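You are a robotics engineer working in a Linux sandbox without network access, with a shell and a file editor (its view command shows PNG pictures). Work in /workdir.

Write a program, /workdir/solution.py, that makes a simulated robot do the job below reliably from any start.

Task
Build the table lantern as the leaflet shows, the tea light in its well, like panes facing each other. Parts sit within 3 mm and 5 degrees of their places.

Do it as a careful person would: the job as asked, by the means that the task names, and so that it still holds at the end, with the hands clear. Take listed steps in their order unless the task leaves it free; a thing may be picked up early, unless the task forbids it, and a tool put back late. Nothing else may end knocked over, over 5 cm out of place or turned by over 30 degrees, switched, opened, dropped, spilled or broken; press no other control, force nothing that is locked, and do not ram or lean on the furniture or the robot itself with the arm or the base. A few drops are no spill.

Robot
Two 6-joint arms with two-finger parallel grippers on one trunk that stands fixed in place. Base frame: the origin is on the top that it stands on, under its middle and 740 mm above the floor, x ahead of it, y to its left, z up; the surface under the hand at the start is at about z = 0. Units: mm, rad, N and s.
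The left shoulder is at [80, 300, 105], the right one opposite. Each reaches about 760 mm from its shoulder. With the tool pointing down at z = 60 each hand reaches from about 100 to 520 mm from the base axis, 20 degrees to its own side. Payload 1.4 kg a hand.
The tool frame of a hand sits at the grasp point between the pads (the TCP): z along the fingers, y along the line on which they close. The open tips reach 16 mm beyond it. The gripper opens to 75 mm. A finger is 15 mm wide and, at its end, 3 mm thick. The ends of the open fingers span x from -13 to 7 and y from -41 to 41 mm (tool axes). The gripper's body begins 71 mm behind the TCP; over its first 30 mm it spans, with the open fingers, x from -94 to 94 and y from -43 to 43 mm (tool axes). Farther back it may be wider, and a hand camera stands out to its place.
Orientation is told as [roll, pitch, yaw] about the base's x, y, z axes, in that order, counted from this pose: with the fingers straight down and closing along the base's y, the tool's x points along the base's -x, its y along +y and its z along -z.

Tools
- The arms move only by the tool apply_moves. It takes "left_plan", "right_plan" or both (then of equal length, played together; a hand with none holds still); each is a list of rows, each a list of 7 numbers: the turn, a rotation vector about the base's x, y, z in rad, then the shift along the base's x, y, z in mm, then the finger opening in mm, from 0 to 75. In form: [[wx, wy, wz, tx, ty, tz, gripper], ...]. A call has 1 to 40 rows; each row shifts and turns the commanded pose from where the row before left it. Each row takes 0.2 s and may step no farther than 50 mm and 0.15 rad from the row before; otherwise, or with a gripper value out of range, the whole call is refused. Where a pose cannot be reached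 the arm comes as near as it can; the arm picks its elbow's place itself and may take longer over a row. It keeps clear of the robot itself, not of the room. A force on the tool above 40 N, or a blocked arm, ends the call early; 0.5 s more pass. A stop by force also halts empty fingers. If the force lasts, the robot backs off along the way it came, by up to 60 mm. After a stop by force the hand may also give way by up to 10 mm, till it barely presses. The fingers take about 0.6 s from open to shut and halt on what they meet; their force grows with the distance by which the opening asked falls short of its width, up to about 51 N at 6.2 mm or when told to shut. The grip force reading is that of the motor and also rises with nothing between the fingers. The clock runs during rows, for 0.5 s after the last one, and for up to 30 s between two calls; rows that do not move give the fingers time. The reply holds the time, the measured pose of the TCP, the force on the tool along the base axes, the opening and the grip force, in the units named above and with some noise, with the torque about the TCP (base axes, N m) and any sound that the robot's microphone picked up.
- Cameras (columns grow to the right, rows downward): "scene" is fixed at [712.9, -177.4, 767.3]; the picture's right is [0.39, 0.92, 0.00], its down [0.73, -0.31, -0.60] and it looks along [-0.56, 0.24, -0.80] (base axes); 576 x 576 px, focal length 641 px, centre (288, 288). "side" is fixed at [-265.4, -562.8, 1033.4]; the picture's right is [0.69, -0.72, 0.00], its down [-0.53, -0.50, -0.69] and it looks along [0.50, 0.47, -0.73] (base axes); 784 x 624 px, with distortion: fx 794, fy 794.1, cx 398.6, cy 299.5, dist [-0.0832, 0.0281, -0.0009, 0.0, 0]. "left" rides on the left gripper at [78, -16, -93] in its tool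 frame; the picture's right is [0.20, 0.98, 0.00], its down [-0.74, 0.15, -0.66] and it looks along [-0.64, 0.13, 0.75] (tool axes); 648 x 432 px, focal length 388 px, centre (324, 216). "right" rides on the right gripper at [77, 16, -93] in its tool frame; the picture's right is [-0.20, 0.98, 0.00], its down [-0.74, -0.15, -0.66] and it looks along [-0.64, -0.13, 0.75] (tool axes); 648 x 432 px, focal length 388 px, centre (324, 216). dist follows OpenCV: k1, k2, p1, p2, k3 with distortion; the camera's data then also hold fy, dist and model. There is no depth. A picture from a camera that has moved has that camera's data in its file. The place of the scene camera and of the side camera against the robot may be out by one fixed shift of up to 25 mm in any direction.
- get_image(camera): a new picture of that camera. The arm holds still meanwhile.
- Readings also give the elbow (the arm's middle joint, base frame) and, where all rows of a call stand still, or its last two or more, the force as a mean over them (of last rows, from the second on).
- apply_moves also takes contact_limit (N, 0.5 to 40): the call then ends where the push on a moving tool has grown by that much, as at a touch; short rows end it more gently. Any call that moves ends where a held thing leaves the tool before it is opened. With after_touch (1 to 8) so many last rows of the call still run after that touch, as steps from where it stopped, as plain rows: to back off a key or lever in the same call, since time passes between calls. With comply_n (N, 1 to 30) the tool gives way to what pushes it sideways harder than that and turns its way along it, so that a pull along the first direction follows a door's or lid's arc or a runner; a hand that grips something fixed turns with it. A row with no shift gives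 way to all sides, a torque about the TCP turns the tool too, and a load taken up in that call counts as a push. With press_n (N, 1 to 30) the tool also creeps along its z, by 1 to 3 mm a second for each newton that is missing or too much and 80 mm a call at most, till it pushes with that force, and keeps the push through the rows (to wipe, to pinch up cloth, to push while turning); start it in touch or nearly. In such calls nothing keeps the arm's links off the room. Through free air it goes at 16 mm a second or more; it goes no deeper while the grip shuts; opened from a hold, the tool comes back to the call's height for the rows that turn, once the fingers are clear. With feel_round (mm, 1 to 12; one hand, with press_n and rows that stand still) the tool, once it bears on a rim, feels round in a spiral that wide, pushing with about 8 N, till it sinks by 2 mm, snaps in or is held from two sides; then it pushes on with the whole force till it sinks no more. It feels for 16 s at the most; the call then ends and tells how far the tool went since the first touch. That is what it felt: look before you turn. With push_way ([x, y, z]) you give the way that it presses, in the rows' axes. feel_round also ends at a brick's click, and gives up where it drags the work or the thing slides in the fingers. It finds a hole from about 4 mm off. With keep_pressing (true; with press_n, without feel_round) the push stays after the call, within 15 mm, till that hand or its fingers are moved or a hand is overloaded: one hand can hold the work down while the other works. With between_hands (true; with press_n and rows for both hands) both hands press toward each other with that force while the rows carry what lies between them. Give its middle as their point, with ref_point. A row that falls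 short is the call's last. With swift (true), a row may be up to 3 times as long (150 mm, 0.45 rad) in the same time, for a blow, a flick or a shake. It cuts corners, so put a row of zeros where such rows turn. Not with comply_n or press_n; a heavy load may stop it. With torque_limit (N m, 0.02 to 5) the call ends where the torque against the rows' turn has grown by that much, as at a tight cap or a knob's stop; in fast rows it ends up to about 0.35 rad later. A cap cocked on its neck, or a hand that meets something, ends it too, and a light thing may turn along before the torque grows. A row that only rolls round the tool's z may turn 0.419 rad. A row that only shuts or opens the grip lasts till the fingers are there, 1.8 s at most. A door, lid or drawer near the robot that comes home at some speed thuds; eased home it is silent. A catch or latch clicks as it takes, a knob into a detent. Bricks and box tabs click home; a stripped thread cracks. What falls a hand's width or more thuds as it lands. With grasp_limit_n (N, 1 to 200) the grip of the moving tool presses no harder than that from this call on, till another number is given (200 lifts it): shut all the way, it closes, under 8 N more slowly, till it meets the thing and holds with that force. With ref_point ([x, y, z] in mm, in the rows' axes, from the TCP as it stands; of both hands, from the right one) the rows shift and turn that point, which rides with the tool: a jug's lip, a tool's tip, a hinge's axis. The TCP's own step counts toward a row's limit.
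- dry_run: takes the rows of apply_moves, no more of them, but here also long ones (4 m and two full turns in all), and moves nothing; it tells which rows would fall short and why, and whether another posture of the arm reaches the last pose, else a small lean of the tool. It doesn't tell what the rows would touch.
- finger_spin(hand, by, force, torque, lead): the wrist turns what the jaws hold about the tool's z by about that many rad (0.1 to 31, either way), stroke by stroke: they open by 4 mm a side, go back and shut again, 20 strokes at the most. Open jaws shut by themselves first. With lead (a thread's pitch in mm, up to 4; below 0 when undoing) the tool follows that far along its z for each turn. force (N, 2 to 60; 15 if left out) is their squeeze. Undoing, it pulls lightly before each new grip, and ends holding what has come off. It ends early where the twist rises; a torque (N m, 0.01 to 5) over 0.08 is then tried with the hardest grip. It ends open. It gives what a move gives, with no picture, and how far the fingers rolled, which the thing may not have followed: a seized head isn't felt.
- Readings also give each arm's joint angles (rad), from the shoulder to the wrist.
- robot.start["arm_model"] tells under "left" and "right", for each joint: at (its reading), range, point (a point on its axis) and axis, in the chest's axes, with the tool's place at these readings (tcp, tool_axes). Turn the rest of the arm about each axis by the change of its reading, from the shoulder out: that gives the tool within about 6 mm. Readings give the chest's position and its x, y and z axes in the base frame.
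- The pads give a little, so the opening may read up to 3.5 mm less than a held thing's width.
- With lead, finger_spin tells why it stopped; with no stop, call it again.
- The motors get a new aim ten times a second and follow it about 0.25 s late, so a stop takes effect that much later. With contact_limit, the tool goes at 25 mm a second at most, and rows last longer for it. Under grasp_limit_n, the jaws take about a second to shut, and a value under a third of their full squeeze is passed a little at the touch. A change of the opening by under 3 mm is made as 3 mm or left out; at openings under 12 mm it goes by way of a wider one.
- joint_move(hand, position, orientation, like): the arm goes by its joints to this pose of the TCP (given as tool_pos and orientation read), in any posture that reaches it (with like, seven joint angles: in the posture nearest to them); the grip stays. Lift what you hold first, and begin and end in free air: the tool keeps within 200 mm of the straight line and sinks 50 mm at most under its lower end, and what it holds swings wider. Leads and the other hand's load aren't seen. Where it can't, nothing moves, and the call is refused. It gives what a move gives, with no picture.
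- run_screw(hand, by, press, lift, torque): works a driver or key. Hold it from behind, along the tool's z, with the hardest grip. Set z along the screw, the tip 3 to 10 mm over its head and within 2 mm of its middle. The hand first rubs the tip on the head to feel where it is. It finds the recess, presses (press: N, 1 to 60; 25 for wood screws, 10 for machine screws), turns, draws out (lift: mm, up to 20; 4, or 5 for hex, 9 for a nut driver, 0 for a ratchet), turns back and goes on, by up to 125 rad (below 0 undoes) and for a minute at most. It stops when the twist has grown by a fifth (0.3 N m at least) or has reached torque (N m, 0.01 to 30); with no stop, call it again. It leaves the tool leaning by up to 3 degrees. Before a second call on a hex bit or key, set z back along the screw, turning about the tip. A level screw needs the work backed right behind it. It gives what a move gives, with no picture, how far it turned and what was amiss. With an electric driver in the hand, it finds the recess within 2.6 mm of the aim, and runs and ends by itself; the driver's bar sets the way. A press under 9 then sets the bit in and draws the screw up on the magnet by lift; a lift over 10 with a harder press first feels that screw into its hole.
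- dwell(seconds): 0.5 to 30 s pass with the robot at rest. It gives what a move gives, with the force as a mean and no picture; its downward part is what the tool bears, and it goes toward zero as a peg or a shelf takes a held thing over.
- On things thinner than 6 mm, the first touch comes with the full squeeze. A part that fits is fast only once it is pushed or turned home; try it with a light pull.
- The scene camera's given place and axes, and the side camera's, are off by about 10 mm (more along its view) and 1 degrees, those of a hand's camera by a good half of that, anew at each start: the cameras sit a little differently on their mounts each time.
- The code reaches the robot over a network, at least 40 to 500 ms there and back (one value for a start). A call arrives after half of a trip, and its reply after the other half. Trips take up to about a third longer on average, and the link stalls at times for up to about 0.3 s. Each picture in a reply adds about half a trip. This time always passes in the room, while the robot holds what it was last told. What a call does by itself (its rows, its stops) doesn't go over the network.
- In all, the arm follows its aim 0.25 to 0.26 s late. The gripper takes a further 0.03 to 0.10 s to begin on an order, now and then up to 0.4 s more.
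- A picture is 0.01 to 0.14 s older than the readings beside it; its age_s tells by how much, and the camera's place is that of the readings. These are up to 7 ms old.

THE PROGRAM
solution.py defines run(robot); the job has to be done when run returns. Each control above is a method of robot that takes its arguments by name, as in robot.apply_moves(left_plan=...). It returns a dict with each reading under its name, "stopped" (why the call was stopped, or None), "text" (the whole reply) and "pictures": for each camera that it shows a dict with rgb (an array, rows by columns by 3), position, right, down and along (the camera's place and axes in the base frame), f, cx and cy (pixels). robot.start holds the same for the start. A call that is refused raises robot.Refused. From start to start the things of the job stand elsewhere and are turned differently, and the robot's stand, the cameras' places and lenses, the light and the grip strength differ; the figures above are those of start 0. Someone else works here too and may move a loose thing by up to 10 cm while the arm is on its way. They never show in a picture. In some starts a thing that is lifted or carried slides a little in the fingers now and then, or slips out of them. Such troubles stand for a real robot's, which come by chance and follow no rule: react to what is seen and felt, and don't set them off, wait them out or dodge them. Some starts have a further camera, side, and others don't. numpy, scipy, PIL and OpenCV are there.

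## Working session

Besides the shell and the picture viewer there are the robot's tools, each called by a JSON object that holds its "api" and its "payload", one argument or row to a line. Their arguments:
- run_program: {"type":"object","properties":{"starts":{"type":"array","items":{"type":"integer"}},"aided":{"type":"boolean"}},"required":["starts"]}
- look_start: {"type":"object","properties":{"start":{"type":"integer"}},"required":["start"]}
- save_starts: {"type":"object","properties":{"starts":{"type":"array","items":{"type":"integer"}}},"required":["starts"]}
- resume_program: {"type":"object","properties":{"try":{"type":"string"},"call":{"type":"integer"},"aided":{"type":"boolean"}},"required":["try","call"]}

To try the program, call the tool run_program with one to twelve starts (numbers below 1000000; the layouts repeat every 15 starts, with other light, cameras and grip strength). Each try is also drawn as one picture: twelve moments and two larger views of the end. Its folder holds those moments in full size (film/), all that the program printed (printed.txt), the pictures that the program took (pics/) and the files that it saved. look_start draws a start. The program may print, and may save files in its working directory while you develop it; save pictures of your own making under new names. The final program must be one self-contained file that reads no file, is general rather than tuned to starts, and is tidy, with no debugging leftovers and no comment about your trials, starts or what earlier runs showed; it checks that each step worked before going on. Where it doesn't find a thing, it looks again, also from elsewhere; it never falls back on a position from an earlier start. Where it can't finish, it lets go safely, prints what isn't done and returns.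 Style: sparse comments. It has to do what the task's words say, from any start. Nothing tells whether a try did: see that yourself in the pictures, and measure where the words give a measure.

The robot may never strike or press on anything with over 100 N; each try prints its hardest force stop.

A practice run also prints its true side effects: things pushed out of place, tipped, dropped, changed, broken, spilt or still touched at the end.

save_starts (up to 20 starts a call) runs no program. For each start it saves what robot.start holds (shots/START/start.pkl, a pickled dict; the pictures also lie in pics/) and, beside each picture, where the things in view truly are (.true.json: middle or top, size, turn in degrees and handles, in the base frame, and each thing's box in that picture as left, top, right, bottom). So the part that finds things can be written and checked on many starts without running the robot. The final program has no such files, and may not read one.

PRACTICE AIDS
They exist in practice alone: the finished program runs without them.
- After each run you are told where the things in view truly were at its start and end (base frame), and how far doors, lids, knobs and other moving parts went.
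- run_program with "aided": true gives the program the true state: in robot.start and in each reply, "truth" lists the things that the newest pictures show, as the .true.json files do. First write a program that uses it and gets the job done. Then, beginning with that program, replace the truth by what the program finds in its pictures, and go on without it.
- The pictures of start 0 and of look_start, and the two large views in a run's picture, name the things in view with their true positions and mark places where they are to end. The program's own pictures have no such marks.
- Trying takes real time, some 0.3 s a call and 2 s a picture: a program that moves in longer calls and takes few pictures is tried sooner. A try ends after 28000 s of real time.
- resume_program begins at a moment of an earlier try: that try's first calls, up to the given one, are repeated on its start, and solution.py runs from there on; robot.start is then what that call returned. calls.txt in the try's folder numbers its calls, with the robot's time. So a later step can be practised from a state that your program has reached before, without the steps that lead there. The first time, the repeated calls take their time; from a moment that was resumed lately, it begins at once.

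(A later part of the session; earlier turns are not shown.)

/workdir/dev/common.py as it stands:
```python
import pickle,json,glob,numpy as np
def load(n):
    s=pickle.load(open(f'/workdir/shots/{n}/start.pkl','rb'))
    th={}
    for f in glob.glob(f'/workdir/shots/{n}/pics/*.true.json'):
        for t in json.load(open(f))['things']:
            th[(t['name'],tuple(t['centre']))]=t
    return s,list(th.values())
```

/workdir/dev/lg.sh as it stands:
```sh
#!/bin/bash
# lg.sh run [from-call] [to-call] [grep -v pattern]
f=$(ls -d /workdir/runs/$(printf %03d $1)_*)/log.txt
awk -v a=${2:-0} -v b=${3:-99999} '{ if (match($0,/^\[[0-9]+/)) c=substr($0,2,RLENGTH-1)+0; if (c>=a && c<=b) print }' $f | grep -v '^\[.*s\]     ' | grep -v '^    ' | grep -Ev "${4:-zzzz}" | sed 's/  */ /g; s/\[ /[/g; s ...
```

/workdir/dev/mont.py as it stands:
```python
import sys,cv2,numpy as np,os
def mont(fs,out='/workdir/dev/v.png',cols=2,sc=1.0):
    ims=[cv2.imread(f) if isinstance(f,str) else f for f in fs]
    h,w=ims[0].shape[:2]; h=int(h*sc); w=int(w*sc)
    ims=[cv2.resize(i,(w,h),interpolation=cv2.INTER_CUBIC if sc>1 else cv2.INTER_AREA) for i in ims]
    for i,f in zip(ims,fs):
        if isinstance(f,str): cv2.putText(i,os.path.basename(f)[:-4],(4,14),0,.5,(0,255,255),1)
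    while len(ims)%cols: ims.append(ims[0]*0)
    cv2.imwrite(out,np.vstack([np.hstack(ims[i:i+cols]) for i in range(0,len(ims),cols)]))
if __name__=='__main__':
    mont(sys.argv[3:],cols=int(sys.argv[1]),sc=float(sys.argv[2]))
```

```bash
cd /workdir/dev && cat src/g_space.py src/h_view.py src/i_world.py
```

```text
# ---------------------------------------------------------------- free space

MARGIN = 20.0
POLE = np.array([(0, 0, 20, 58)] + [(-10, 0, z, 46) for z in range(70, 700, 50)], float)


def steps(a, b, length):
    return np.linspace(a, b, int(stride(b - a) / length) + 2)


class Space:
    """What an arm has to keep clear of. hand: balls that ride on it; floor: the least height for the hand."""

    def __init__(self, arm, hand, boxes, balls, floor):
        self.arm, self.hand, self.balls, self.floor = arm, hand, balls, floor
        poses = np.array([inv(T) for T, _ in boxes], np.float32)
        self.axes, self.shifts = poses[:, :3, :3].transpose(1, 2, 0), poses[:, :3, 3].T[:, None]
        self.halves = np.array([half for _, half in boxes], np.float32).T[:, None]

    def clearance(self, Q, fingers=0.0):
        """The least distance for each posture; the fingers count as so much farther away."""
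        links, T = self.arm.posture(Q)
        hand = carry(T, self.hand)
        hand[:, self.hand[:, 3] < 9, 3] -= fingers
        moving = np.concatenate([links[:, 3:], hand], 1)
        P = moving[..., :3].reshape(-1, 3).astype(np.float32)
        to_boxes = np.sqrt((np.maximum(np.abs(P @ self.axes + self.shifts) - self.halves, 0) ** 2).sum(0).min(1))
        to_balls = (cdist(P, self.balls[:, :3]) - self.balls[:, 3]).min(1)
        around = np.minimum(np.minimum(to_boxes, to_balls), P[:, 2]).reshape(len(Q), -1) - moving[..., 3]
        bulk, trunk = hand[:, self.hand[:, 3] > 9, None], links[:, None, :7]
        own = norm(bulk[..., :3] - trunk[..., :3], axis=3) - bulk[..., 3] - trunk[..., 3] + 8
        return np.min([around.min(1), own.min((1, 2)), (hand[..., 2] - hand[..., 3]).min(1) - self.floor,
                       300 * self.arm.chain.room(Q)], 0)

    def route(self, start, goal):
        """Joint angles to pass on a free way, from two random trees; None if there is none."""
        ends = np.array([start, goal])
        tight = self.clearance(ends) - 2

        def reach(a, b):
            Q = steps(a, b, 12)
            need = np.minimum((tight + 0.2 * stride(Q[:, None] - ends)).min(1), MARGIN)
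            for first in range(1, len(Q), 12):
                blocked = np.flatnonzero(self.clearance(Q[first:first + 12]) < need[first:first + 12])
                if len(blocked):
                    return Q[first + blocked[0] - 1], False
            return b, True

        def grow(tree, target):
            branch = tree[stride(np.array([branch[-1] for branch in tree]) - target).argmin()]
            end, arrived = reach(branch[-1], target)
            tree.append(branch + [end])
            return arrived

        trees = [[start]], [[goal]]
        for k in range(700):
            if grow(trees[k % 2], trees[1 - k % 2][-1][-1]):
                path = trees[0][-1] + trees[1][-1][-2::-1]
                break
            above = place(*RNG.normal([0, 0, 70], [30, 30, 40])) @ self.arm.posture(ends[k % 2])[1]
            anywhere = RNG.normal(start + (goal - start) * RNG.random(), 0.25 + k / 1000)
            target = RNG.normal(self.arm.solve(above), 0.1) if RNG.random() < 0.5 else anywhere
            grow(trees[k % 2], np.clip(target, self.arm.chain.low + 0.1, self.arm.chain.high - 0.1))
        else:
            return None
        for _ in range(30 if len(path) > 2 else 0):
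            i, j = np.sort(RNG.choice(len(path) - 1, 2, replace=False))
            a, b = (path[k] + (path[k + 1] - path[k]) * RNG.random() for k in (i, j))
            if reach(a, b)[1]:
                path = path[:i + 1] + [a, b] + path[j + 1:]
        return path

    def travel(self, goal, short=0.0):
        """Goes there, or to so far short of it, on a free way: slowly near things and at both ends."""
        path = self.route(self.arm.q, goal)
        if path is None:
            raise Failed(f"no free way for the {self.arm.side} arm")
        Q = np.vstack([steps(a, b, 8) for a, b in zip(path, path[1:])])
        lengths = stride(np.diff(Q, axis=0, prepend=Q[:1]))
        gone = np.cumsum(lengths)
        if gone[-1] < short + 12:
            return
        Q, lengths, gone = (values[gone <= gone[-1] - short] for values in (Q, lengths, gone))
        pace = np.minimum(np.clip(self.clearance(Q), 10, 34), 6 + 3 * np.sqrt(np.minimum(gone, gone[-1] - gone)))
        time = np.cumsum(lengths / pace)
        ticks = np.linspace(0, time[-1], int(time[-1]) + 2)[1:]
        self.arm.send(np.transpose([np.interp(ticks, time, angles) for angles in Q.T]))


# ---------------------------------------------------------------- seeing

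ON_TABLE = spread((0.05, 0.05, 5), (7, 7, 0.05))
GRID_STEP = 4.0
GRID = np.stack(np.meshgrid(np.arange(-40, 700, GRID_STEP), np.arange(-520, 520, GRID_STEP), indexing="ij"), -1)


def in_axes(cov, T):
    """The covariance of a motion, as it acts on something that rides at T."""
    return adjoint(inv(T)) @ cov @ adjoint(inv(T)).T


class Links:
    """An arm's links, as something that hides things."""

    def __init__(self, balls):
        self.balls = balls

    def hides(self, eye, P, grow):
        rays, centres = P - eye, self.balls[:, :3] - eye
        along, length = rays @ centres.T, (rays * rays).sum(1)[:, None]
        t = np.clip(along / length, 0, 1)
        return ((centres * centres).sum(1) - 2 * t * along + t * t * length < (self.balls[:, 3] + grow) ** 2).any(1)


def arm_blockers(arm, q, gap):
    links, T = arm.posture(q)
    return [(Links(links), place(), 0), (hand_shape(round(gap), tuple(arm.mount[:3, 3])), T, 2.0)]


def unhidden(eye, P, blockers):
    keep = np.arange(len(P))
    for shape, T, grow in blockers:
        keep = keep[~shape.hides(apply(inv(T), eye), apply(inv(T), P[keep]), grow)]
    return keep


@functools.cache
def footprints(kind, rest):
    """For each turn on the table: the pose, and masks of the part and of a band around it."""
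    cells = np.stack(np.meshgrid(*[np.arange(-36, 37) * GRID_STEP] * 2, [-1.0], indexing="ij"), -1).reshape(-1, 3)
    masks = []
    for yaw in np.arange(0, 360 / (1 if tilt_of(kind.rests[rest]) else len(kind.turns)), 10):
        T = place(yaw=yaw * DEG) @ kind.rests[rest]
        inside = kind.shape.hides(apply(inv(T), UP * 1e5), apply(inv(T), cells)).reshape(73, 73).astype(np.float32)
        band = cv2.dilate(inside, np.ones((11, 11))) - cv2.dilate(inside, np.ones((3, 3)))
        masks.append((T, inside / max(inside.sum(), 1), band / max(band.sum(), 1)))
    return masks


class View:
    """One picture from a hand camera, and what it tells about the parts."""

    def __init__(self, world, arm):
        self.world, self.belief, self.arm, self.picture = world, world.belief, arm, arm.picture()

    def blockers(self, but=None):
        other = self.world.other(self.arm)
        own = hand_shape(round(self.arm.gap)), self.arm.hand.pose(), 1.0
        return [own] + arm_blockers(other, other.q, other.gap) + self.world.blockers(but)

    def colours(self, P, but=None):
        """Which of the points are in sight, and their colours."""
        camera = self.arm.camera.pose()
        C = apply(inv(camera), P)
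        seen = np.flatnonzero(self.picture.shows(C))
        seen = seen[unhidden(camera[:3, 3], P[seen], self.blockers(but))]
        columns, rows = self.picture.project(C[seen]).round().astype(int).T
        return seen, self.picture.rgb[rows, columns]

    def match(self, part, extra=0.0):
        T, H = part.seen_from(self.arm.camera)
        back = inv(self.arm.camera.pose())
        blockers = [(shape, back @ U, grow) for shape, U, grow in self.blockers(part)]
        cov = H @ self.belief.cov @ H.T + spread(0.1, 0.2) + extra
        if part.kind in (STAR, HEART) and abs(part.votes) < 25:
            star, heart = (Match(self.picture, kind.shape, T, cov, blockers) for kind in (STAR, HEART))
            part.votes += (star.support - heart.support) * (max(star.share, heart.share) > 0.6)
            part.kind = STAR if part.votes > 0 else HEART
        return Match(self.picture, part.kind.shape, T, cov, blockers)

    def fuse(self, body, match):
        T, H = body.seen_from(self.arm.camera)
        share = np.linalg.inv(np.eye(6) + match.info @ spread(0.06, 0.12))
        self.belief.fuse(H, share @ match.info, share @ (match.drive - match.info @ between(match.T, T)))

    def find_fingers(self):
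        """The open fingers show how the camera sits on the hand."""
        T, H = self.arm.hand.seen_from(self.arm.camera)
        match = Match(self.picture, finger_outline(self.arm.gap), T, H @ self.belief.cov @ H.T, tries=600)
        if match.share > 0.6:
            self.fuse(self.arm.hand, match)
        return match.share > 0.6

    def track(self, part, wary):
        match = self.match(part)
        if match.size < 6:
            return 0.0
        if wary or match.share < 0.6:
            wide = self.match(part, part.unrest)
            if wide.share > 0.6 and wide.support > max(match.support * (1.05 if part.held() else 1.2) + 1.5, 12):
                part.offset.loosen(part.unrest)
                match = wide
        if match.share > 0.55 and (match.support > 12 or not part.lost):
            self.fuse(part, match)
            part.lost = False
            return match.support
        part.lost |= bool(match.size > 15 and match.share < 0.3)
        return 0.0

    def spots(self, part):
        """Poses on the table that the colours speak for, the best first."""
        found = []
        for rest in range(len(part.kind.rests)):
            height = apply(part.kind.rests[rest], part.kind.shape.points)[:, 2].max()
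            seen, colours = self.colours(np.c_[GRID.reshape(-1, 2), np.full(GRID.size // 2, min(0.6 * height, 12))])
            stuff, table = np.zeros((2, *GRID.shape[:2]), np.float32)
            stuff.flat[seen], table.flat[seen] = likeness(colours, part.kind.shape.stuff), likeness(colours, "table")
            if part.kind in (BASE, PANE_HOLDER):
                stuff.flat[seen] = np.maximum(stuff.flat[seen], likeness(colours, "red") + likeness(colours, "blue"))
            masks = footprints(part.kind, rest)
            scores = np.array([cv2.filter2D(stuff - table, -1, inside).clip(0) * cv2.filter2D(table, -1, band)
                               for _, inside, band in masks])
            best = scores.max(0)
            for cell in zip(*np.nonzero((best > 0.2) & (best == cv2.dilate(best, np.ones((9, 9)))))):
                found.append((best[cell], place(*GRID[cell]) @ masks[scores[:, *cell].argmax()][0], rest))
        return sorted(found, key=lambda spot: -spot[0])[:3]

    def search(self, part):
        """Looks for a lost part, with whatever stands in it, all over the table."""
        before = part.parent, part.offset.value
        members = [other for other in self.world.parts if other.parent is part]
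        best = 0.62, None, None
        for _, T, rest in self.spots(part):
            cov = in_axes(4 * ON_TABLE, part.kind.rests[rest])
            if members:
                T = max(T @ part.kind.turns, key=lambda U: U[:3, 0] @ before[1][:3, 0])
            part.parent, part.offset.value, part.lost = None, T, False
            match = self.match(part, cov)
            part.offset.value = self.arm.camera.pose() @ match.T
            matches = [self.match(each) for each in [part] + members]
            share = sum(m.support for m in matches) / (sum(m.size for m in matches) + 1)
            whole = self.picture.shows(apply(match.T, part.kind.shape.points)).mean() > 0.6
            if whole and min(share, matches[0].share) > best[0]:
                best = share, part.offset.value, rest
            part.parent, part.offset.value, part.lost = *before, True
        _, T, rest = best
        if T is not None:
            upright = T @ inv(part.kind.rests[rest])
            part.parent, part.offset.value, part.lost, part.seat = None, T, False, None
            part.unrest = in_axes(ON_TABLE, part.kind.rests[rest])
            match = self.match(part)
            level = place(*upright[:2, 3], yaw=yaw_of(upright)) @ part.kind.rests[rest]
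            part.offset.reset(level, in_axes(spread((0.1, 0.1, 20), (60, 60, 0.1)), part.kind.rests[rest]))
            self.fuse(part, match)


# ---------------------------------------------------------------- the work table

TALLEST = 150.0
PATCHES = [(400, 210), (330, 40), (200, -20), (170, -160), (470, 80), (430, 370), (260, -320), (90, -100)]


class World:
    """The arms and the parts, as far as they are known."""

    def __init__(self, robot):
        self.belief = belief = Belief()
        self.arms = [Arm(robot, belief, side) for side in HANDS]
        self.parts = [Part(belief, kind) for kind in (FRAME, ROOF, BASE, POST_HOLDER, PANE_HOLDER, LIGHT)]
        self.frame, self.roof, self.base, post_holder, pane_holder, self.light = self.parts
        self.parts += [Part(belief, POST, post_holder, place(*corner * 32, 11), spread((0.4, 0.4, 1.5), (0.5, 0.5, 0.2)))
                       for corner in CORNERS]
        self.parts += [Part(belief, STAR, pane_holder, place(0, y, 10), spread((2.5, 0.3, 0.7), (1, 0.6, 0.2)))
                       for y in (-67.5, -22.5, 22.5, 67.5)]
        self.far_side = 470.0
        self.floor = TALLEST

    def other(self, arm):
        return self.arms[arm is self.arms[0]]

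    def blockers(self, but=None):
        return [(part.kind.shape, part.pose(), 0.8) for part in self.parts if part is not but and not part.root().lost]

    def hand(self, arm, gap=None):
        """The balls of a gripper and its load, or of the empty gripper at the given gap."""
        loads = [carry(part.offset.value, part.kind.shape.balls) for part in self.parts if part.parent is arm.hand]
        return np.vstack([arm.gripper(arm.gap)] + loads) if gap is None else arm.gripper(gap)

    def balls(self, arm, q, hand):
        links, T = arm.posture(q)
        return np.concatenate([links, carry(T, hand)], -2).reshape(-1, 4)

    def space(self, arm, gap=None, but=None, alone=False, also=()):
        boxes = [(part.pose() @ place(*middle), half) for part in self.parts for middle, half in part.kind.shape.boxes
                 if part is not but and not part.held()]
        # The leaflet stands behind the kit and slopes away.
        boxes.append((pose(rot([0, 0.4, 0]), [self.far_side, 0, 0]) @ place(200, 0, 150), (200, 340, 160)))
        other = self.other(arm)
        balls = [POLE, *also] + ([] if alone else [self.balls(other, other.q, self.hand(other))])
        return Space(arm, self.hand(arm, gap), boxes, np.vstack(balls), self.floor)

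    def look(self, arm, wary=()):
        """Updates all parts in sight; tells how well each was seen."""
        view, seen = View(self, arm), {}
        for part in sorted(self.parts, key=lambda part: (part.root() is not part, part in wary)):
            part.offset.loosen(part.unrest * 0.01 ** 2)
            seen[part] = 0.0 if part.root().lost and part.root() is not part else view.track(part, part in wary)
        for part in self.parts:
            if part.lost:
                view.search(part)
        return seen

    def view(self, arm, points, distance, steep, across=None, blockers=None, also=()):
        """Takes a camera to where it sees the points well, if possible across another line of sight."""
        count, target, other, mount = 12000, points.mean(0), self.other(arm), arm.camera.offset.value
        x, y, _ = target - arm.chain.foot
        heading, lean, roll, far = RNG.uniform([-1.7, -0.6, -2, 0.8], [1.7, 1.2, 2, 2], (count, 4)).T
        R = tool_axes(np.arctan2(y, x) + heading, lean, roll)
        sight = R @ mount[:3, :3] @ [0.02, -0.17, 0.985]
        tools = pose(R, target - sight * far[:, None] * distance - R @ mount[:3, 3])
        Q = arm.solve(tools)
        cost = 2 * np.abs(np.arcsin(-sight[:, 2]) - steep * DEG) + 2 * np.abs(far - 1) + stride(Q - arm.q) / 1500
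        if across is not None:
            cost += 1.5 * (sight[:, :2] @ across[:2] / norm(across[:2]) / norm(sight[:, :2], axis=1)) ** 2
        lowest = carry(tools, np.array([[0, 0, 16, 0], [*mount[:3, 3], 30]])) @ [0, 0, 1, -1]
        order = np.flatnonzero((arm.chain.room(Q) > 0.1) & (lowest.min(1) > max(self.floor, 20) + MARGIN))
        order, space, free = order[np.argsort(cost[order])], self.space(arm, also=also), []
        for batch in np.split(order, np.arange(200, len(order), 200)):
            if len(batch) and len(free) < 50:
                free += list(batch[space.clearance(Q[batch]) > MARGIN + 4])[:50]
        blockers = blockers or self.blockers() + arm_blockers(other, other.q, other.gap)
        for k in free:
            camera = tools[k] @ mount
            shown = points[arm.lens.shows(apply(inv(camera), points), 15)]
            fingers = hand_shape(round(arm.gap)), tools[k], 1.0
            cost[k] -= 5 * len(unhidden(camera[:3, 3], shown, blockers + [fingers])) / len(points)
        for k in sorted(free, key=lambda k: cost[k])[:3]:
            with contextlib.suppress(Failed):
                return self.space(arm).travel(Q[k])
        raise Failed(f"the {arm.side} camera can't get a view")

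    def park(self, arm):
        x, y, _ = arm.chain.foot
        self.space(arm).travel(arm.solve(pose(tool_axes(np.sign(y) * 0.4, 0.4), [x + 290, 1.4 * y, 240])))

    def rise(self, arm):
        """Straight up, till the hand is above everything."""
        T = arm.hand.pose()
        x, y, _ = T[:3, 3] - arm.chain.foot
        arm.glide(pose(rot(np.array([y, -x, 0]) / np.hypot(x, y) * 0.28) @ T[:3, :3], [*T[:2, 3], TALLEST + 45]), 15)

    def scan(self, arm, spot):
        with contextlib.suppress(Failed):
            self.park(self.other(arm))
        with contextlib.suppress(Failed):
            self.view(arm, lattice((80, 80, 0), 54) + [*spot[:2], 20], RNG.uniform(280, 330), RNG.uniform(48, 62))
            self.look(arm)

    def survey(self):
        """Finds all parts, and with them the errors of both arms."""
        for arm in self.arms:
            self.rise(arm)
            arm.fingers(OPEN)
            self.park(arm)
        for arm in self.arms:
            if not any(View(self, arm).find_fingers() for _ in range(3)):
                raise Failed(f"the {arm.side} camera doesn't show its fingers")
            for x, y in PATCHES[:4]:
                self.scan(arm, (x, y * np.sign(arm.chain.foot[1])))
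        self.find(self.parts)
        for unknown in self.belief.unknowns:
            unknown.loosen(unknown.prior * 0.04 ** 2)

    def find(self, parts):
        """Looks for missing parts where they last were, then all over the table."""
        last = [part.middle() for part in parts if part.missing() and part.middle()[2] > 0][:2]
        tour = [(arm, spot) for spot in last for arm in self.arms]
        tour += [(arm, (x, y * np.sign(arm.chain.foot[1]))) for arm in self.arms * 2 for x, y in PATCHES]
        for arm, spot in tour:
            if any(part.missing() for part in parts):
                self.floor = TALLEST
                self.scan(arm, spot)
        self.floor = -50.0
        self.far_side = max(part.points()[:, 0].max() for part in self.parts if part.parent is None) + 15
        for part in parts:
            if part.missing():
                raise Failed(f"can't find the {part.kind.name}")
```

```bash
cd /workdir/dev && cat src/j_build.py debug.py off.py ed.py
```

```text
# ---------------------------------------------------------------- building

BACK = place(z=-48)
LIFT = 32.0
HOVER = 22.0
IN_FINGERS = spread((0.5, 6, 0.5), (4, 0.3, 5))
PADS_KNOW = np.linalg.inv(spread((0.5, 90, 0.5), (100, 0.3, 100)))
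IN_SEAT = spread((2.5, 2.5, 1.5), (3, 3, 4))
STEPS = [(LIGHT, [place(z=BASE_TOP - WELL_DEPTH)]),
         (POST, [place(*corner * PITCH, BASE_TOP - TENON) for corner in CORNERS]),
         (STAR, [place(0, y, BASE_TOP) for y in (-PITCH, PITCH)]),
         (HEART, [place(x, 0, BASE_TOP, np.pi / 2) for x in (-PITCH, PITCH)]),
         (FRAME, [place(z=SHOULDER)]),
         (ROOF, [place(z=SHOULDER + FRAME_HEIGHT - PLUG)])]


def apart(first, second):
    return (cdist(first[:, :3], second[:, :3]) - first[:, 3:] - second[:, 3]).min()


class Builder(World):
    def merits(self, arm, part, T, grasps, height):
        """For each turn and grasp, how well the arm holds the part from pose T up to a height above it."""
        tools = T @ part.kind.turns[:, None] @ grasps
        Q = arm.solve(np.array([tools @ BACK] + [place(z=z) @ tools for z in (0, height / 2, height)]))
        room = arm.chain.room(Q).min(0)
        merit = np.full(room.shape, -np.inf)
        space = self.space(arm, part.kind.opening, but=part, alone=True)
        for index in zip(*np.nonzero(room > 0.04)):
            clear = space.clearance(Q[:, *index], fingers=9).min()
            if clear > 6:
                merit[index] = -0.06 / min(room[index], 0.3) - 6 / min(clear, 25)
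        return merit

    def seat_merits(self, arm, part, seat, grasps):
        return self.merits(arm, part, self.base.pose() @ seat, grasps, part.kind.mouth + HOVER)

    def way_out(self, part):
        """How far a part has to rise to be free."""
        if part.seat is None:
            return LIFT
        return max(LIFT, (self.base.pose() @ part.seat - part.pose())[2, 3] + part.kind.mouth + HOVER)

    def choose(self, part, seat):
        """The arm and the grasp to take a part with: one that also seats it, else one to hand it over from."""
        kind, options = part.kind, []
        for arm in self.arms:
            taking = self.merits(arm, part, part.pose(), kind.grasps, self.way_out(part))
            if taking.max() > -np.inf:
                seating = self.seat_merits(arm, part, seat, kind.grasps).max(0)
                options += [(taking[k, g] + max(seating[g], -10) - kind.costs[g], arm, kind.turns[k] @ kind.grasps[g])
                            for g, k in enumerate(taking.argmax(0)) if taking[k, g] > -np.inf]
        for merit, arm, grip in sorted(options, key=lambda option: -option[0])[:25]:
            if merit > -10 or self.meeting(arm, part, grip, seat):
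                return arm, grip
        raise Failed(f"no hold takes the {kind.name} to its seat")

    def meeting(self, giver, part, held, seat):
        """Joint angles at which to offer a part to the other hand, and the grasp for that hand; or None."""
        kind, taker, count = part.kind, self.other(giver), 4000
        axes = tool_axes(*RNG.uniform([-2.5, 0, -1.5], [2.5, 1.5, 1.5], (count, 3)).T)
        tools = pose(axes, RNG.uniform([170, -100, 150], [400, 100, 320], (count, 3)))
        giving = giver.chain.room(giver.solve(np.array([tools, tools @ BACK]))).min(0)
        tools, giving = tools[giving > 0.12], giving[giving > 0.12]
        loaded = np.vstack([giver.gripper(kind.opening), carry(inv(held), kind.shape.balls)])
        spaces = [self.space(arm, kind.opening, but=part, alone=True) for arm in (giver, taker)]
        spaces[0].hand = loaded
        options = [(turn @ grip, cost) for grip, cost in zip(kind.grasps, kind.costs) for turn in kind.turns
                   if apart(carry(held, giver.gripper(kind.opening)), carry(turn @ grip, spaces[1].hand)) > 12]
        grips, costs = (np.array([option[k] for option in options]) for k in (0, 1))
        merit = self.seat_merits(taker, part, seat, grips.reshape(-1, 4, 4)).max(0) - costs
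        for grip in grips[np.argsort(-merit)[:min(12, np.isfinite(merit).sum())]]:
            taken = tools @ inv(held) @ grip
            Q = taker.solve(np.array([taken, taken @ BACK]))
            room = np.minimum(giving, taker.chain.room(Q).min(0))
            for k in np.argsort(-room)[:min(25, (room > 0.12).sum())]:
                q = giver.solve(np.array([tools[k], tools[k] @ BACK]))
                links = self.balls(giver, q, loaded[:2]), self.balls(taker, Q[:, k], spaces[1].hand[:2])
                if min(spaces[0].clearance(q).min(), spaces[1].clearance(Q[:, k]).min(), apart(*links)) > MARGIN:
                    return q[0], grip
        return None

    def make_way(self, arm, Q):
        """Parks the other arm if it is where this one is going."""
        other = self.other(arm)
        if apart(self.balls(arm, Q, self.hand(arm)), self.balls(other, other.q, self.hand(other))) < 2 * MARGIN:
            self.park(other)

    def reach(self, arm, body, offset, eyes, watch):
        """Takes the hand to an offset from a part, with a halt on the way to see that nothing has moved."""
        for short in (130, 0):
            goal = body.pose() @ offset
            self.space(arm).travel(arm.solve(goal), short)
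            for eye in eyes:
                self.look(eye, watch)
            if any(part.missing() for part in watch) or norm(between(goal, body.pose() @ offset)[3:]) > 15:
                raise Failed(f"the {body.kind.name} isn't where it was")

    def take(self, arm, part, grip):
        """Shuts the fingers on a part."""
        kind = part.kind
        arm.fingers(kind.opening)
        self.reach(arm, part, grip @ BACK, [arm], [part])
        arm.glide(part.pose() @ grip @ place(z=-16))
        self.look(arm, [part])
        if part.missing():
            arm.glide(arm.hand.pose() @ BACK)
            raise Failed(f"the {kind.name} isn't where it was")
        for _ in range(5):
            arm.glide(part.pose() @ grip, 4)
            if (np.abs(between(part.pose() @ grip, arm.hand.pose())[3:]) < (1.2, 0.6, 1)).all():
                break
        arm.relax()
        arm.fingers(0.0, grasp_limit_n=kind.force)
        if not -4.5 < arm.gap - kind.width < 3:
            arm.fingers(kind.opening)
            arm.glide(arm.hand.pose() @ BACK)
            self.look(arm, [part])
            raise Failed(f"the fingers missed the {kind.name}")
        part.root().offset.loosen(part.root().unrest * 0.1 ** 2)
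        part.move_to(arm.hand)
        part.unrest = in_axes(IN_FINGERS, part.offset.value)
        part.offset.loosen(in_axes(spread((3, 1.5, 3), (1, 2, 1)), part.offset.value))
        # The pads square and centre the part between them.
        held, H = part.seen_from(arm.hand)
        self.belief.fuse(adjoint(held) @ H, PADS_KNOW, -PADS_KNOW @ between(place(), held @ grip))

    def fetch(self, part, seat):
        arm, grip = self.choose(part, seat)
        height = self.way_out(part)
        self.make_way(arm, arm.solve(np.array([part.pose() @ grip, place(z=height + 60) @ part.pose() @ grip])))
        self.take(arm, part, grip)
        part.seat = None
        arm.glide(place(z=height) @ arm.hand.pose(), 5)
        self.check_hold(arm, part)

    def check_hold(self, arm, part):
        part.offset.loosen(part.unrest * 0.05 ** 2)
        self.look(arm, [part])
        if part.lost or part.parent is not arm.hand or arm.gap < part.kind.width - 4.5:
            raise Failed(f"the {part.kind.name} has left the fingers")

    def hand_over(self, giver, part, seat):
        meeting = self.meeting(giver, part, inv(part.offset.value), seat)
        if not meeting:
            raise Failed(f"the {part.kind.name} can't be seated as it is held")
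        q, grip = meeting
        taker = self.other(giver)
        self.make_way(giver, q)
        self.space(giver).travel(q)
        self.check_hold(giver, part)
        self.take(taker, part, grip)
        giver.fingers(part.kind.opening)
        giver.glide(giver.hand.pose() @ BACK)
        self.check_hold(taker, part)
        return taker

    def aim(self, part, seat):
        """The seat's pose, shifted with the tops of the parts that guide into it."""
        base, shifts = self.base.pose(), [np.zeros(3)]
        guides = [other for other in self.parts if other.seat is not None
                  and other.kind is {STAR: POST, HEART: POST, FRAME: POST, ROOF: FRAME}.get(part.kind)
                  and norm((other.seat - seat)[:2, 3]) < 1.5 * PITCH]
        tops = [UP * guide.kind.shape.points[:, 2].max() for guide in guides]
        shifts = [apply(guide.pose(), top) - apply(base @ guide.seat, top) for guide, top in zip(guides, tops)] or shifts
        return place(*np.mean(shifts, 0)[:2]) @ base @ seat

    def offset(self, part, seat):
        """How far the foot of a part is beside its way in, and how high above its seat."""
        D = inv(self.aim(part, seat)) @ part.pose()
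        foot = np.zeros((1, 3)) if part.kind is LIGHT else part.kind.shape.points[part.kind.shape.points[:, 2] < 1]
        return norm((apply(D, foot) - foot)[:, :2], axis=1).max(), D[2, 3]

    def insert(self, arm, part, seat):
        """Lines the part up over its seat and lowers it; where it catches, lifts it and tries anew."""
        eye, mouth = self.other(arm), part.kind.mouth

        def steer(height, aside):
            arm.glide(place(*aside, height) @ self.aim(part, seat) @ inv(part.offset.value), 4)
            return self.offset(part, seat)

        def watch():
            self.look(eye, [self.base, part])
            self.check_hold(arm, part)
            if self.base.lost or self.offset(part, seat)[0] > 20:
                raise Failed("the base isn't where it was")
            return self.offset(part, seat)

        for attempt in range(8):
            aside = RNG.normal(0, 0.15 * attempt, 2)
            for k in range(8):
                miss, height = steer(mouth + 3.5, aside)
                if k in (0, 2):
                    miss, height = watch()
                if k and miss < 0.9 + norm(aside) and abs(height - mouth - 3.5) < 2:
                    break
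            stalls = 0
            while stalls < 2 and height > -0.5:
                step = 5 if height > mouth - 16 else 18
                before, height = height, steer(max(height - step, -2.0), aside * (height > mouth - 3))[1]
                stalls = stalls + 1 if before - height < 0.7 else 0
            self.base.offset.loosen(self.base.unrest * 0.1 ** 2)
            arm.unsettle(0.3)
            if watch()[1] < 1.8:
                return
        steer(mouth + HOVER, (0, 0))
        raise Failed(f"the {part.kind.name} doesn't go in")

    def release(self, arm, part, seat):
        arm.relax()
        arm.fingers(part.kind.opening)
        part.move_to(self.base)
        part.seat, part.unrest = seat, IN_SEAT
        part.offset.loosen(IN_SEAT * 0.2 ** 2)
        self.base.offset.loosen(self.base.unrest * 0.05 ** 2)
        arm.glide(arm.hand.pose() @ BACK)

    def deliver(self, arm, part, seat):
        kind = part.kind
        if self.seat_merits(arm, part, seat, inv(part.offset.value)).max() == -np.inf:
            arm = self.hand_over(arm, part, seat)
        eye, grip = self.other(arm), inv(part.offset.value)
        seat = seat @ kind.turns[self.seat_merits(arm, part, seat, grip).argmax()]
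        stages = [self.base.pose() @ place(z=z) @ seat for z in (0, kind.mouth, kind.mouth + HOVER)]
        Q = arm.solve(stages @ grip)
        self.make_way(arm, Q)
        self.reach(arm, self.base, place(z=kind.mouth + HOVER) @ seat @ grip, [eye, arm], [self.base, part])
        foot = apply(stages[1], lattice(kind.shape.points.max(0) * [1, 1, 0] + [0, 0, 6], 25) + UP * 7)
        blockers = self.blockers(part) + arm_blockers(arm, Q[1], arm.gap)
        eye.fingers(OPEN)
        self.view(eye, foot, 200, 30, (stages[1] - arm.camera.pose())[:3, 3], blockers,
                  [self.balls(arm, Q, self.hand(arm)) + [0, 0, 0, 10]])
        for camera in (eye, arm):
            self.look(camera, [self.base, part])
        self.insert(arm, part, seat)
        self.release(arm, part, seat)
        for camera in (arm, eye):
            self.look(camera, [part])

    def misfit(self, part):
        """How far, in mm and degrees, a part is from its seat."""
        D = inv(part.seat) @ part.offset.value
        angle = tilt_of(D) if part.kind is LIGHT else norm(rotvec(D[:3, :3]))
        return norm(apply(D, part.kind.shape.middle) - part.kind.shape.middle), angle / DEG

    def seated(self, part):
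        return part.seat is not None and not part.missing() and (np.array(self.misfit(part)) < (2.4, 4)).all()

    def fill(self, part, seat):
        self.find([part, self.base])
        self.fetch(part, seat)
        self.deliver(next(arm for arm in self.arms if part.parent is arm.hand), part, seat)
        if not self.seated(part):
            raise Failed(f"the {part.kind.name} isn't seated")

    def build(self):
        self.survey()
        for kind, seats in STEPS:
            parts = [part for part in self.parts if part.kind is kind]
            foot = min((arm.chain.foot for arm in self.arms), key=lambda foot: norm(foot - parts[0].middle()))
            parts.sort(key=lambda part: norm(part.middle() - foot))
            for part, seat in zip(parts, sorted(seats, key=lambda seat: -norm((self.base.pose() @ seat)[:3, 3] - foot))):
                self.fill(part, seat)
        for arm in self.arms:
            self.park(arm)


# ---- development only
import pickle, time, os, traceback
np.set_printoptions(precision=2, suppress=True, linewidth=220)
U6 = np.r_[[DEG] * 3, 1, 1, 1]
TN = {'lantern base': 'base', 'top frame': 'top frame', 'lantern roof': 'roof', 'post holder': 'post holder', 'pane holder': 'pane holder', 'battery tea light': 'tea light', 'grooved post': 'post', 'star pane': 'star pane', 'heart pane': 'heart pane'}
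class DBG:
    n = 0; calls = 0; clock = 0; truth = None; t0 = time.time(); f = None; world = None
def log(*a):
    if DBG.f is None: DBG.f = open('log.txt', 'w'); os.makedirs('ov', exist_ok=True)
    print('[%d %.0fs]' % (DBG.calls, DBG.clock), *a, file=DBG.f, flush=True)
class Tap:
    def __init__(s, robot): s.robot = robot; s.start = robot.start; s.Refused = robot.Refused
    def __getattr__(s, name):
        def f(**kw):
            r = getattr(s.robot, name)(**kw); DBG.calls += 1; DBG.clock = r.get('clock', DBG.clock); DBG.last = r
            if name == 'get_image':
                DBG.truth = r.get('truth'); os.makedirs('st', exist_ok=True)
                pickle.dump({k: dict(p, truth=DBG.truth, rgb=cv2.imencode('.png', np.asarray(p['rgb']))[1]) for k, p in r['pictures'].items()}, open('st/p%03d.pkl' % DBG.calls, 'wb'))
            else:
                odd = {k: v for k, v in r.items() if not k.startswith(('left_', 'right_', 'chest')) and 'joints allow' not in k and k not in ('clock', 'text', 'pictures', 'truth') and v}
                if odd: log('REPLY', odd)
            return r
        return f
def wrap(cls, name, after=None, before=None):
    g = getattr(cls, name)
    def f(self, *a, **k):
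        c = before(self, *a, **k) if before else None
        try: r = g(self, *a, **k)
        except Failed as e:
            log('  FAILED in', name, e); raise
        if after: after(self, r, c, *a, **k)
        return r
    setattr(cls, name, f)
def _vinit(v, r, c, *a): v.ms = {}; v.notes = []; DBG.view = v
wrap(View, '__init__', _vinit)
wrap(View, 'match', lambda v, r, c, part, *a: v.ms.__setitem__(part, r))
def _fuse0(v, body, m):
    v.ms[body] = m; T, H = body.seen_from(v.arm.camera); d = between(T, m.T)
    S = H @ v.belief.cov @ H.T + spread(.06, .12); chi = d @ np.linalg.solve(np.eye(6) + m.info @ S, m.info @ d)
    nm = body.kind.name[:6] if hasattr(body, 'kind') else 'fingers'
    v.notes.append('%s %.2f/%d' % (nm, m.share, m.size) + (' chi%d %s' % (chi, (d / U6).round(1)) if chi > 20 else ''))
wrap(View, 'fuse', None, _fuse0)
def _look(w, r, c, arm, wary=()):
    v = DBG.view; pic = v.picture; sc = 2
    im = cv2.resize(np.clip(255 * (pic.rgb[..., ::-1] / 255) ** .8, 0, 255).astype('uint8'), None, fx=sc, fy=sc, interpolation=cv2.INTER_CUBIC)
    for m in v.ms.values():
        if not hasattr(m, 'edges'): continue
        e = m.edges
        for u, a, l, f in zip(pic.project(apply(m.T, e.P)), e.along, e.length, m.fit):
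            q = [tuple((((u + s * a * min(l, 30) * .25) + .5) * sc * 16 - 8).astype(int).tolist()) for s in (-1, 1)]
            cv2.line(im, *q, (0, 255, 0) if f > .4 else (255, 255, 0) if f > .15 else (0, 0, 255), 1, cv2.LINE_AA, 4)
    bad = ['!%s %.2f/%d' % (p.kind.name[:6], m.share, m.size) for p, m in v.ms.items() if not r.get(p) and m.size > 6 and m.share < .55]
    log('look', arm.side, '; '.join(v.notes + bad), 'LOST:' * any(p.lost for p in w.parts), *[p.kind.name for p in w.parts if p.lost])
    cv2.imwrite('ov/%03d.jpg' % DBG.calls, im)
wrap(World, 'look', _look)
def _trav0(s, goal, *a): return time.time(), DBG.clock
wrap(Space, 'travel', lambda s, r, c, goal, *a: log('travel', s.arm.side, s.arm.hand.pose()[:3, 3].round(), 'q', goal, 'rt %.1f dt %.1f' % (time.time() - c[0], DBG.clock - c[1])), _trav0)
wrap(World, 'view')
def _gl(arm, r, c, goal, *a, **k):
    T = arm.hand.pose(); log('  glide', arm.side, 'z %.1f' % T[2, 3], 'err', (T - goal)[:3, 3].round(1), (rotvec(T[:3, :3] @ goal[:3, :3].T) / DEG).round(1), 'lead', (arm.lead() * 1000).round(), 'F', DBG.last.get(arm.side + '_force'), 'gap', arm.gap)
wrap(Arm, 'glide', _gl)
wrap(Arm, 'fingers', lambda arm, r, c, o, **k: log('fingers', arm.side, o, '->', arm.gap, DBG.last.get(arm.side + '_grasp_force'), 'moved', (arm.hand.pose() - c[0])[:3, 3].round(1)) if c[1] != DBG.calls else 0, lambda arm, *a, **k: (arm.hand.pose(), DBG.calls))
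def dump(w):
    for p in w.parts:
        T = p.pose(); H = p.slope(); log('   ', p.kind.name, p.middle().round(1), 'yaw %.1f tilt %.1f' % (yaw_of(T) / DEG, tilt_of(T) / DEG), 'lost' * bool(p.lost), 'votes %d' % p.votes if p.votes else '')
    for a in w.arms: log('   ', a.side, (a.joints.value.reshape(4, 6) / DEG).round(2).tolist(), between(place(*a.chain.foot), a.stand.pose()) / U6)
def state(w):
    bodies = w.parts + [a.hand for a in w.arms]
    return dict(cov=w.belief.cov.copy(), values=[u.value.copy() for u in w.belief.unknowns], far=w.far_side, floor=w.floor,
        parts=[(p.kind.name, bodies.index(p.parent) if p.parent else None, {k: v for k, v in vars(p).items() if k not in ('kind', 'parent', 'belief', 'offset')}) for p in w.parts],
        arms=[{k: v for k, v in vars(a).items() if isinstance(v, (np.ndarray, float, int))} for a in w.arms])
def restore(w, s):
    bodies = w.parts + [a.hand for a in w.arms]; kinds = {k.name: k for k in globals().values() if isinstance(k, Kind)}
    w.belief.cov = s['cov'].copy(); w.far_side = s['far']; w.floor = s['floor']
    for u, v in zip(w.belief.unknowns, s['values']): u.value = v
    for p, (k, i, d) in zip(w.parts, s['parts']): p.kind = kinds[k]; p.parent = None if i is None else bodies[i]; vars(p).update(d)
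    for a, d in zip(w.arms, s['arms']): vars(a).update(d)
def _save(w, *a, **k):
    os.makedirs('st', exist_ok=True); pickle.dump(state(w), open('st/%03d.pkl' % (DBG.calls + 1), 'wb'))
wrap(World, 'look', None, _save)
def _ch(w, r, c, part, seat):
    arm, g = r; T = part.pose() @ g
    log('CHOOSE', part.kind.name, arm.side, 'pad', apply(g, PAD).round(), 'lean %.0f' % (np.arccos(-T[2, 2]) / DEG), 'seat', seat[:3, 3], 'rt %.1f' % (time.time() - c))
wrap(Builder, 'choose', _ch, lambda *a: time.time())
wrap(Builder, 'check_hold', lambda w, r, c, arm, part: log('  hold: pad', apply(inv(part.offset.value), PAD).round(1), 'up in tool', (np.arcsin(part.offset.value[:2, 2]) / DEG).round(1)))
wrap(Builder, 'insert', lambda w, r, c, arm, part, seat: log('INSERTED', np.round(w.offset(part, seat), 1)))
def _del(w, r, c, arm, part, seat): log('DELIVERED', part.kind.name, np.round(w.misfit(part), 1), between(part.seat, part.offset.value) / U6)
wrap(Builder, 'deliver', _del)
for _n in ('take', 'hand_over', 'reach'): wrap(Builder, _n)
exec(open('/workdir/dev/lib.py').read())
import os,sys,json,glob
os.makedirs('/tmp/off',exist_ok=True);sys.path.insert(0,'/workdir/dev');os.chdir('/tmp/off')
exec(open('/workdir/dev/debug.py').read())
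from mont import mont
from common import load
def log(*a): print(*a)
os.makedirs('ov',exist_ok=True)
def rundir(n): return glob.glob('/workdir/runs/%03d_*'%n)[0]
def picdata(run,call):
    d=rundir(run);calls=[l for l in open(d+'/calls.txt')]
    return pickle.load(open(d+'/st/p%03d.pkl'%call,'rb'))
class Fake:
    Refused=Exception
    def __init__(s,start): s.start=start
    def get_image(s,camera): return {'pictures':s.pics}
def world(run,call):
    d=rundir(run);r=Fake(pickle.load(open(d+'/start.pkl','rb')));w=Builder(r);restore(w,pickle.load(open(d+'/st/%03d.pkl'%call,'rb')))
    f=d+'/st/p%03d.pkl'%call
    if os.path.exists(f):
        r.pics=pickle.load(open(f,'rb'))
        for k,p in r.pics.items(): p['rgb']=cv2.imdecode(p['rgb'],1); w.eye=w.arms[HANDS.index(k)]
    return w
def zoom(w,v,part,centre,half,lines=(),size=420):
    T=inv(v.arm.camera.pose())@part.pose();pic=v.picture;C=apply(T,centre);c=pic.project(C);k=size/2/(half*pic.f/C[2])
    M=np.array([[k,0,size/2-k*c[0]],[0,k,size/2-k*c[1]]])
    im=cv2.warpAffine(np.clip(255*(pic.rgb[...,::-1]/255)**.8,0,255).astype('uint8'),M,(size,size),flags=cv2.INTER_CUBIC)
    for L,col in zip(lines,[(0,255,0),(255,0,0),(0,0,255),(255,255,0),(255,0,255)]):
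        for u in pic.project(apply(T,L))*k+M[:,2]: cv2.circle(im,tuple((u*16).astype(int).tolist()),14,col,-1,cv2.LINE_AA,4)
    return im
def sub(f,a,b,n=1):
    p='/workdir/dev/'+(f if f.endswith('.py') else [x for x in __import__('glob').glob('src/%s_*.py'%f,root_dir='/workdir/dev')][0]);s=open(p).read()
    assert s.count(a)>=1 and (n==0 or s.count(a)==n),(f,a,s.count(a))
    open(p,'w').write(s.replace(a,b))
def cut(f,a,b,new):
    p='/workdir/dev/'+(f if f.endswith('.py') else [x for x in __import__('glob').glob('src/%s_*.py'%f,root_dir='/workdir/dev')][0]);s=open(p).read()
    i=s.index(a);j=s.index(b,i+1) if b else len(s)
    open(p,'w').write(s[:i]+new+s[j:])
```

```bash
cd /workdir/dev && W=260 ./lg.sh 14 255 302; ls /workdir /workdir/runs /workdir/runs/014_start3
```

```text
[255 344s] glide right z 106.3 err [-0.8 0.3 -0.3] [-0.1 0 0.3] lead [1 -3 -4 -3 -0 2] F [0.3, 1.7, -1.4] gap 26.6
[257 347s] fingers right 0.0 -> 2.2 37.1 moved [-0.1 -0.1 0 ]
[258 349s] glide right z 134.4 err [-1.8 -0.5 -4.1] [-0.2 0.5 0.1] lead [-0 -6 -14 4 2 1] F [-0.6, 0.7, -2.8] gap 2.2
[259 349s] look right star p 0.75/32; heart 0.63/49; star p 0.60/34; !heart 0.52/25 
[259 349s] hold: pad [-28 0.1 91.9] up in tool [-52 -0]
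[260 355s] travel left [349 420 241] q [0.4 0.06 1.06 1.59 -0.01 0.02] rt 4.5 dt 5.7
[261 363s] travel right [318 13 289] q [1.21 0.46 0.6 1.64 0.77 0.95] rt 6.4 dt 7.8
[262 363s] look left 
[263 363s] look right star p 0.73/32 
[264 365s] travel right [282 71 258] q [1.22 0.46 0.6 1.64 0.77 0.96] rt 1.9 dt 2.7
[265 365s] look left 
[266 365s] look right star p 0.69/32; post 0.57/8; star p 0.95/6 
[267 367s] fingers left 75.0 -> 75.0 0.0 moved [-0.1 0.3 0.2]
[268 374s] travel left [321 185 187] q [-0.06 -0.08 1.52 1.64 0.87 1.78] rt 5.2 dt 6.6
[269 374s] look left roof 0.66/32; pane h 0.74/14; star p 0.75/75; tea li 0.83/7; post 0.63/35; post 0.68/44; post 0.73/44; heart 0.62/11; star p 0.64/23; !heart 0.32/10 
[270 374s] look right star p 0.69/32; post 0.61/8 
[271 376s] glide right z 238.0 err [-0.7 1.6 -2.7] [-0.6 0.6 0.2] lead [3 -23 23 -20 17 -2] F [0.7, 6.5, 3.0] gap 2.2
[272 376s] look left roof 0.65/32; pane h 0.73/14; star p 0.73/76; tea li 0.84/7; post 0.64/35; post 0.72/37; post 0.73/44; star p 0.65/19 
[273 376s] look right star p 0.69/32; post 0.76/19; star p 0.93/7 
[273 376s] hold: pad [-27.3 0.1 91.8] up in tool [-52.2 -0.1]
[274 378s] glide right z 241.3 err [0.2 1 0.5] [-0.1 -0 0 ] lead [2 -28 24 -17 11 3] F [0.4, -1.6, -3.6] gap 2.2
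[275 378s] glide right z 238.2 err [-0.3 -0 1.9] [0.6 0 -0 ] lead [-1 -15 6 -5 1 1] F [1.0, 8.4, 4.4] gap 2.2
[276 380s] glide right z 230.6 err [0.4 0.4 -2.6] [-0 0.2 0 ] lead [-0 6 -3 3 7 -1] F [-1.0, -5.2, -3.2] gap 2.2
[277 381s] glide right z 220.0 err [-0 0.4 -5.5] [-0.6 0.4 0.1] lead [3 -12 -8 2 11 4] F [1.7, 6.2, 2.7] gap 2.2
[278 382s] glide right z 200.9 err [-0.8 0 -0.8] [-0.4 0.1 -0.2] lead [1 -20 13 -17 6 -4] F [0.9, 5.0, 2.2] gap 2.2
[279 384s] glide right z 183.8 err [-0.7 0.2 0.9] [0.3 0.1 0.2] lead [2 -14 6 -6 2 0] F [0.5, 6.1, 2.5] gap 2.2
[280 386s] glide right z 165.5 err [-0.1 0.2 -0.2] [-0.1 0.2 0 ] lead [-0 3 11 -11 6 1] F [-0.7, 2.2, 1.3] gap 2.2
[281 387s] glide right z 143.7 err [0 -0.3 -3.6] [-0.3 0.2 0.1] lead [1 -9 2 -4 8 5] F [0.3, 3.0, 1.9] gap 2.2
[282 389s] glide right z 129.7 err [2.3 0.7 4.1] [0.2 -0.7 -0.1] lead [4 7 12 -3 -1 10] F [0.7, 2.6, 2.7] gap 2.2
[283 390s] glide right z 128.7 err [3 1.2 14.4] [0.6 -1.2 -0.2] lead [5 18 42 -23 -19 16] F [0.0, 2.2, 8.0] gap 2.2
[284 392s] glide right z 128.3 err [2.5 2.3 14 ] [0.9 -1.3 -0.2] lead [4 28 39 -25 -29 16] F [-0.3, 1.3, 8.1] gap 2.2
[285 392s] look left roof 0.65/31; star p 0.79/40; post 0.71/39; post 0.80/34; heart 0.82/7; star p 0.65/8 
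[286 392s] look right base 0.83/10; post h 0.68/6; pane h 0.93/11; post 0.63/13; post 0.83/98; post 0.72/14; post 0.60/61; star p 0.67/19 
[286 392s] hold: pad [-27.1 0.1 91.9] up in tool [-52 -0.1]
[287 399s] glide right z 232.4 err [-1.4 4 -8.5] [-0.7 0.6 0.3] lead [-3 4 -2 3 -7 -4] F [-1.5, -5.5, -4.6] gap 2.2
[288 399s] look left roof 0.64/32; pane h 0.76/10; base 0.59/7; star p 0.70/74; tea li 0.87/7; post 0.64/35; post 0.74/34; post 0.76/41; star p 0.65/19; !post 0.44/7 
[289 399s] look right star p 0.70/32; post 0.79/23; star p 0.86/6 
[289 399s] hold: pad [-26.9 0.1 91.8] up in tool [-52.1 -0.1]
[290 401s] glide right z 234.7 err [1.2 1.5 -6.2] [-1.1 0.7 -0.1] lead [1 -30 20 -10 8 2] F [1.4, 3.9, 1.1] gap 2.2
[291 402s] glide right z 240.5 err [-0.2 0.7 -0.3] [-0.1 0.2 0.1] lead [3 -29 21 -17 12 2] F [-0.3, -2.5, -2.5] gap 2.2
[292 402s] look left roof 0.64/32; pane h 0.75/14; star p 0.71/77; tea li 0.88/7; post 0.62/36; post 0.75/38; post 0.76/44; star p 0.64/20; !post 0.44/10 
[293 402s] look right star p 0.71/33; post 0.72/17; star p 0.93/6 
[293 402s] hold: pad [-26.9 0.1 92.1] up in tool [-52.5 -0.2]
[294 403s] glide right z 243.4 err [-0.1 -0.4 2.4] [0.2 -0 0 ] lead [3 -20 16 -13 14 -2] F [1.6, 7.0, 4.7] gap 2.2
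[295 404s] glide right z 239.5 err [-0 0.1 -1.5] [-0.2 0.1 -0 ] lead [1 5 6 -9 12 -3] F [0.2, -0.1, 0.5] gap 2.2
[296 405s] glide right z 230.7 err [-0.1 1.1 -3.8] [-0.7 0.2 -0 ] lead [-1 -19 13 -16 1 -5] F [0.8, 6.2, 2.7] gap 2.2
[297 406s] glide right z 226.6 err [-0.7 -0.2 1.1] [0.1 -0 0.1] lead [-2 -15 8 -9 -3 -3] F [1.1, 5.7, 3.8] gap 2.2
[298 407s] glide right z 226.1 err [0.2 1.4 4.5] [1.2 -0.4 -0.2] lead [-4 -9 12 -2 -4 -4] F [-0.4, -4.1, -1.8] gap 2.2
[299 408s] glide right z 225.8 err [0.2 1.1 4.4] [0.8 -0.5 0 ] lead [-2 12 14 9 -7 -3] F [0.8, 0.8, 3.8] gap 2.2
[300 408s] look left roof 0.64/32; pane h 0.77/14; star p 0.69/74; tea li 0.88/7; post 0.58/34; post 0.74/30; post 0.77/41; star p 0.66/16; !post 0.42/7 
[301 408s] look right star p 0.69/31; post 0.77/25; star p 0.87/7 
[301 408s] hold: pad [-26.9 0.1 92.1] up in tool [-52.3 -0.2]
[302 410s] glide right z 234.5 err [-1.1 0.4 -6.6] [-1 0.5 0.2] lead [-4 5 -13 9 -5 2] F [-1.3, -7.3, -5.6] gap 2.2
/workdir:
__pycache__
dev
pics
runs
shots
solution.py
start0

/workdir/runs:
002_start1
003_start0
004_start3
005_start10
006_start10
006_start3
006_start8
007_start3
008_start3
009_start3
010_start3
011_start3
012_start3
013_start3
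014_start3

/workdir/runs/014_start3:
calls.txt
film
film.png
log.txt
ov
pics
printed.txt
solution.py
st
start.pkl
```

```bash
cd /workdir/dev && python3 mont.py 1 1 ../runs/014_start3/ov/285.jpg ../runs/014_start3/ov/286.jpg
```

```text
(no output)
```

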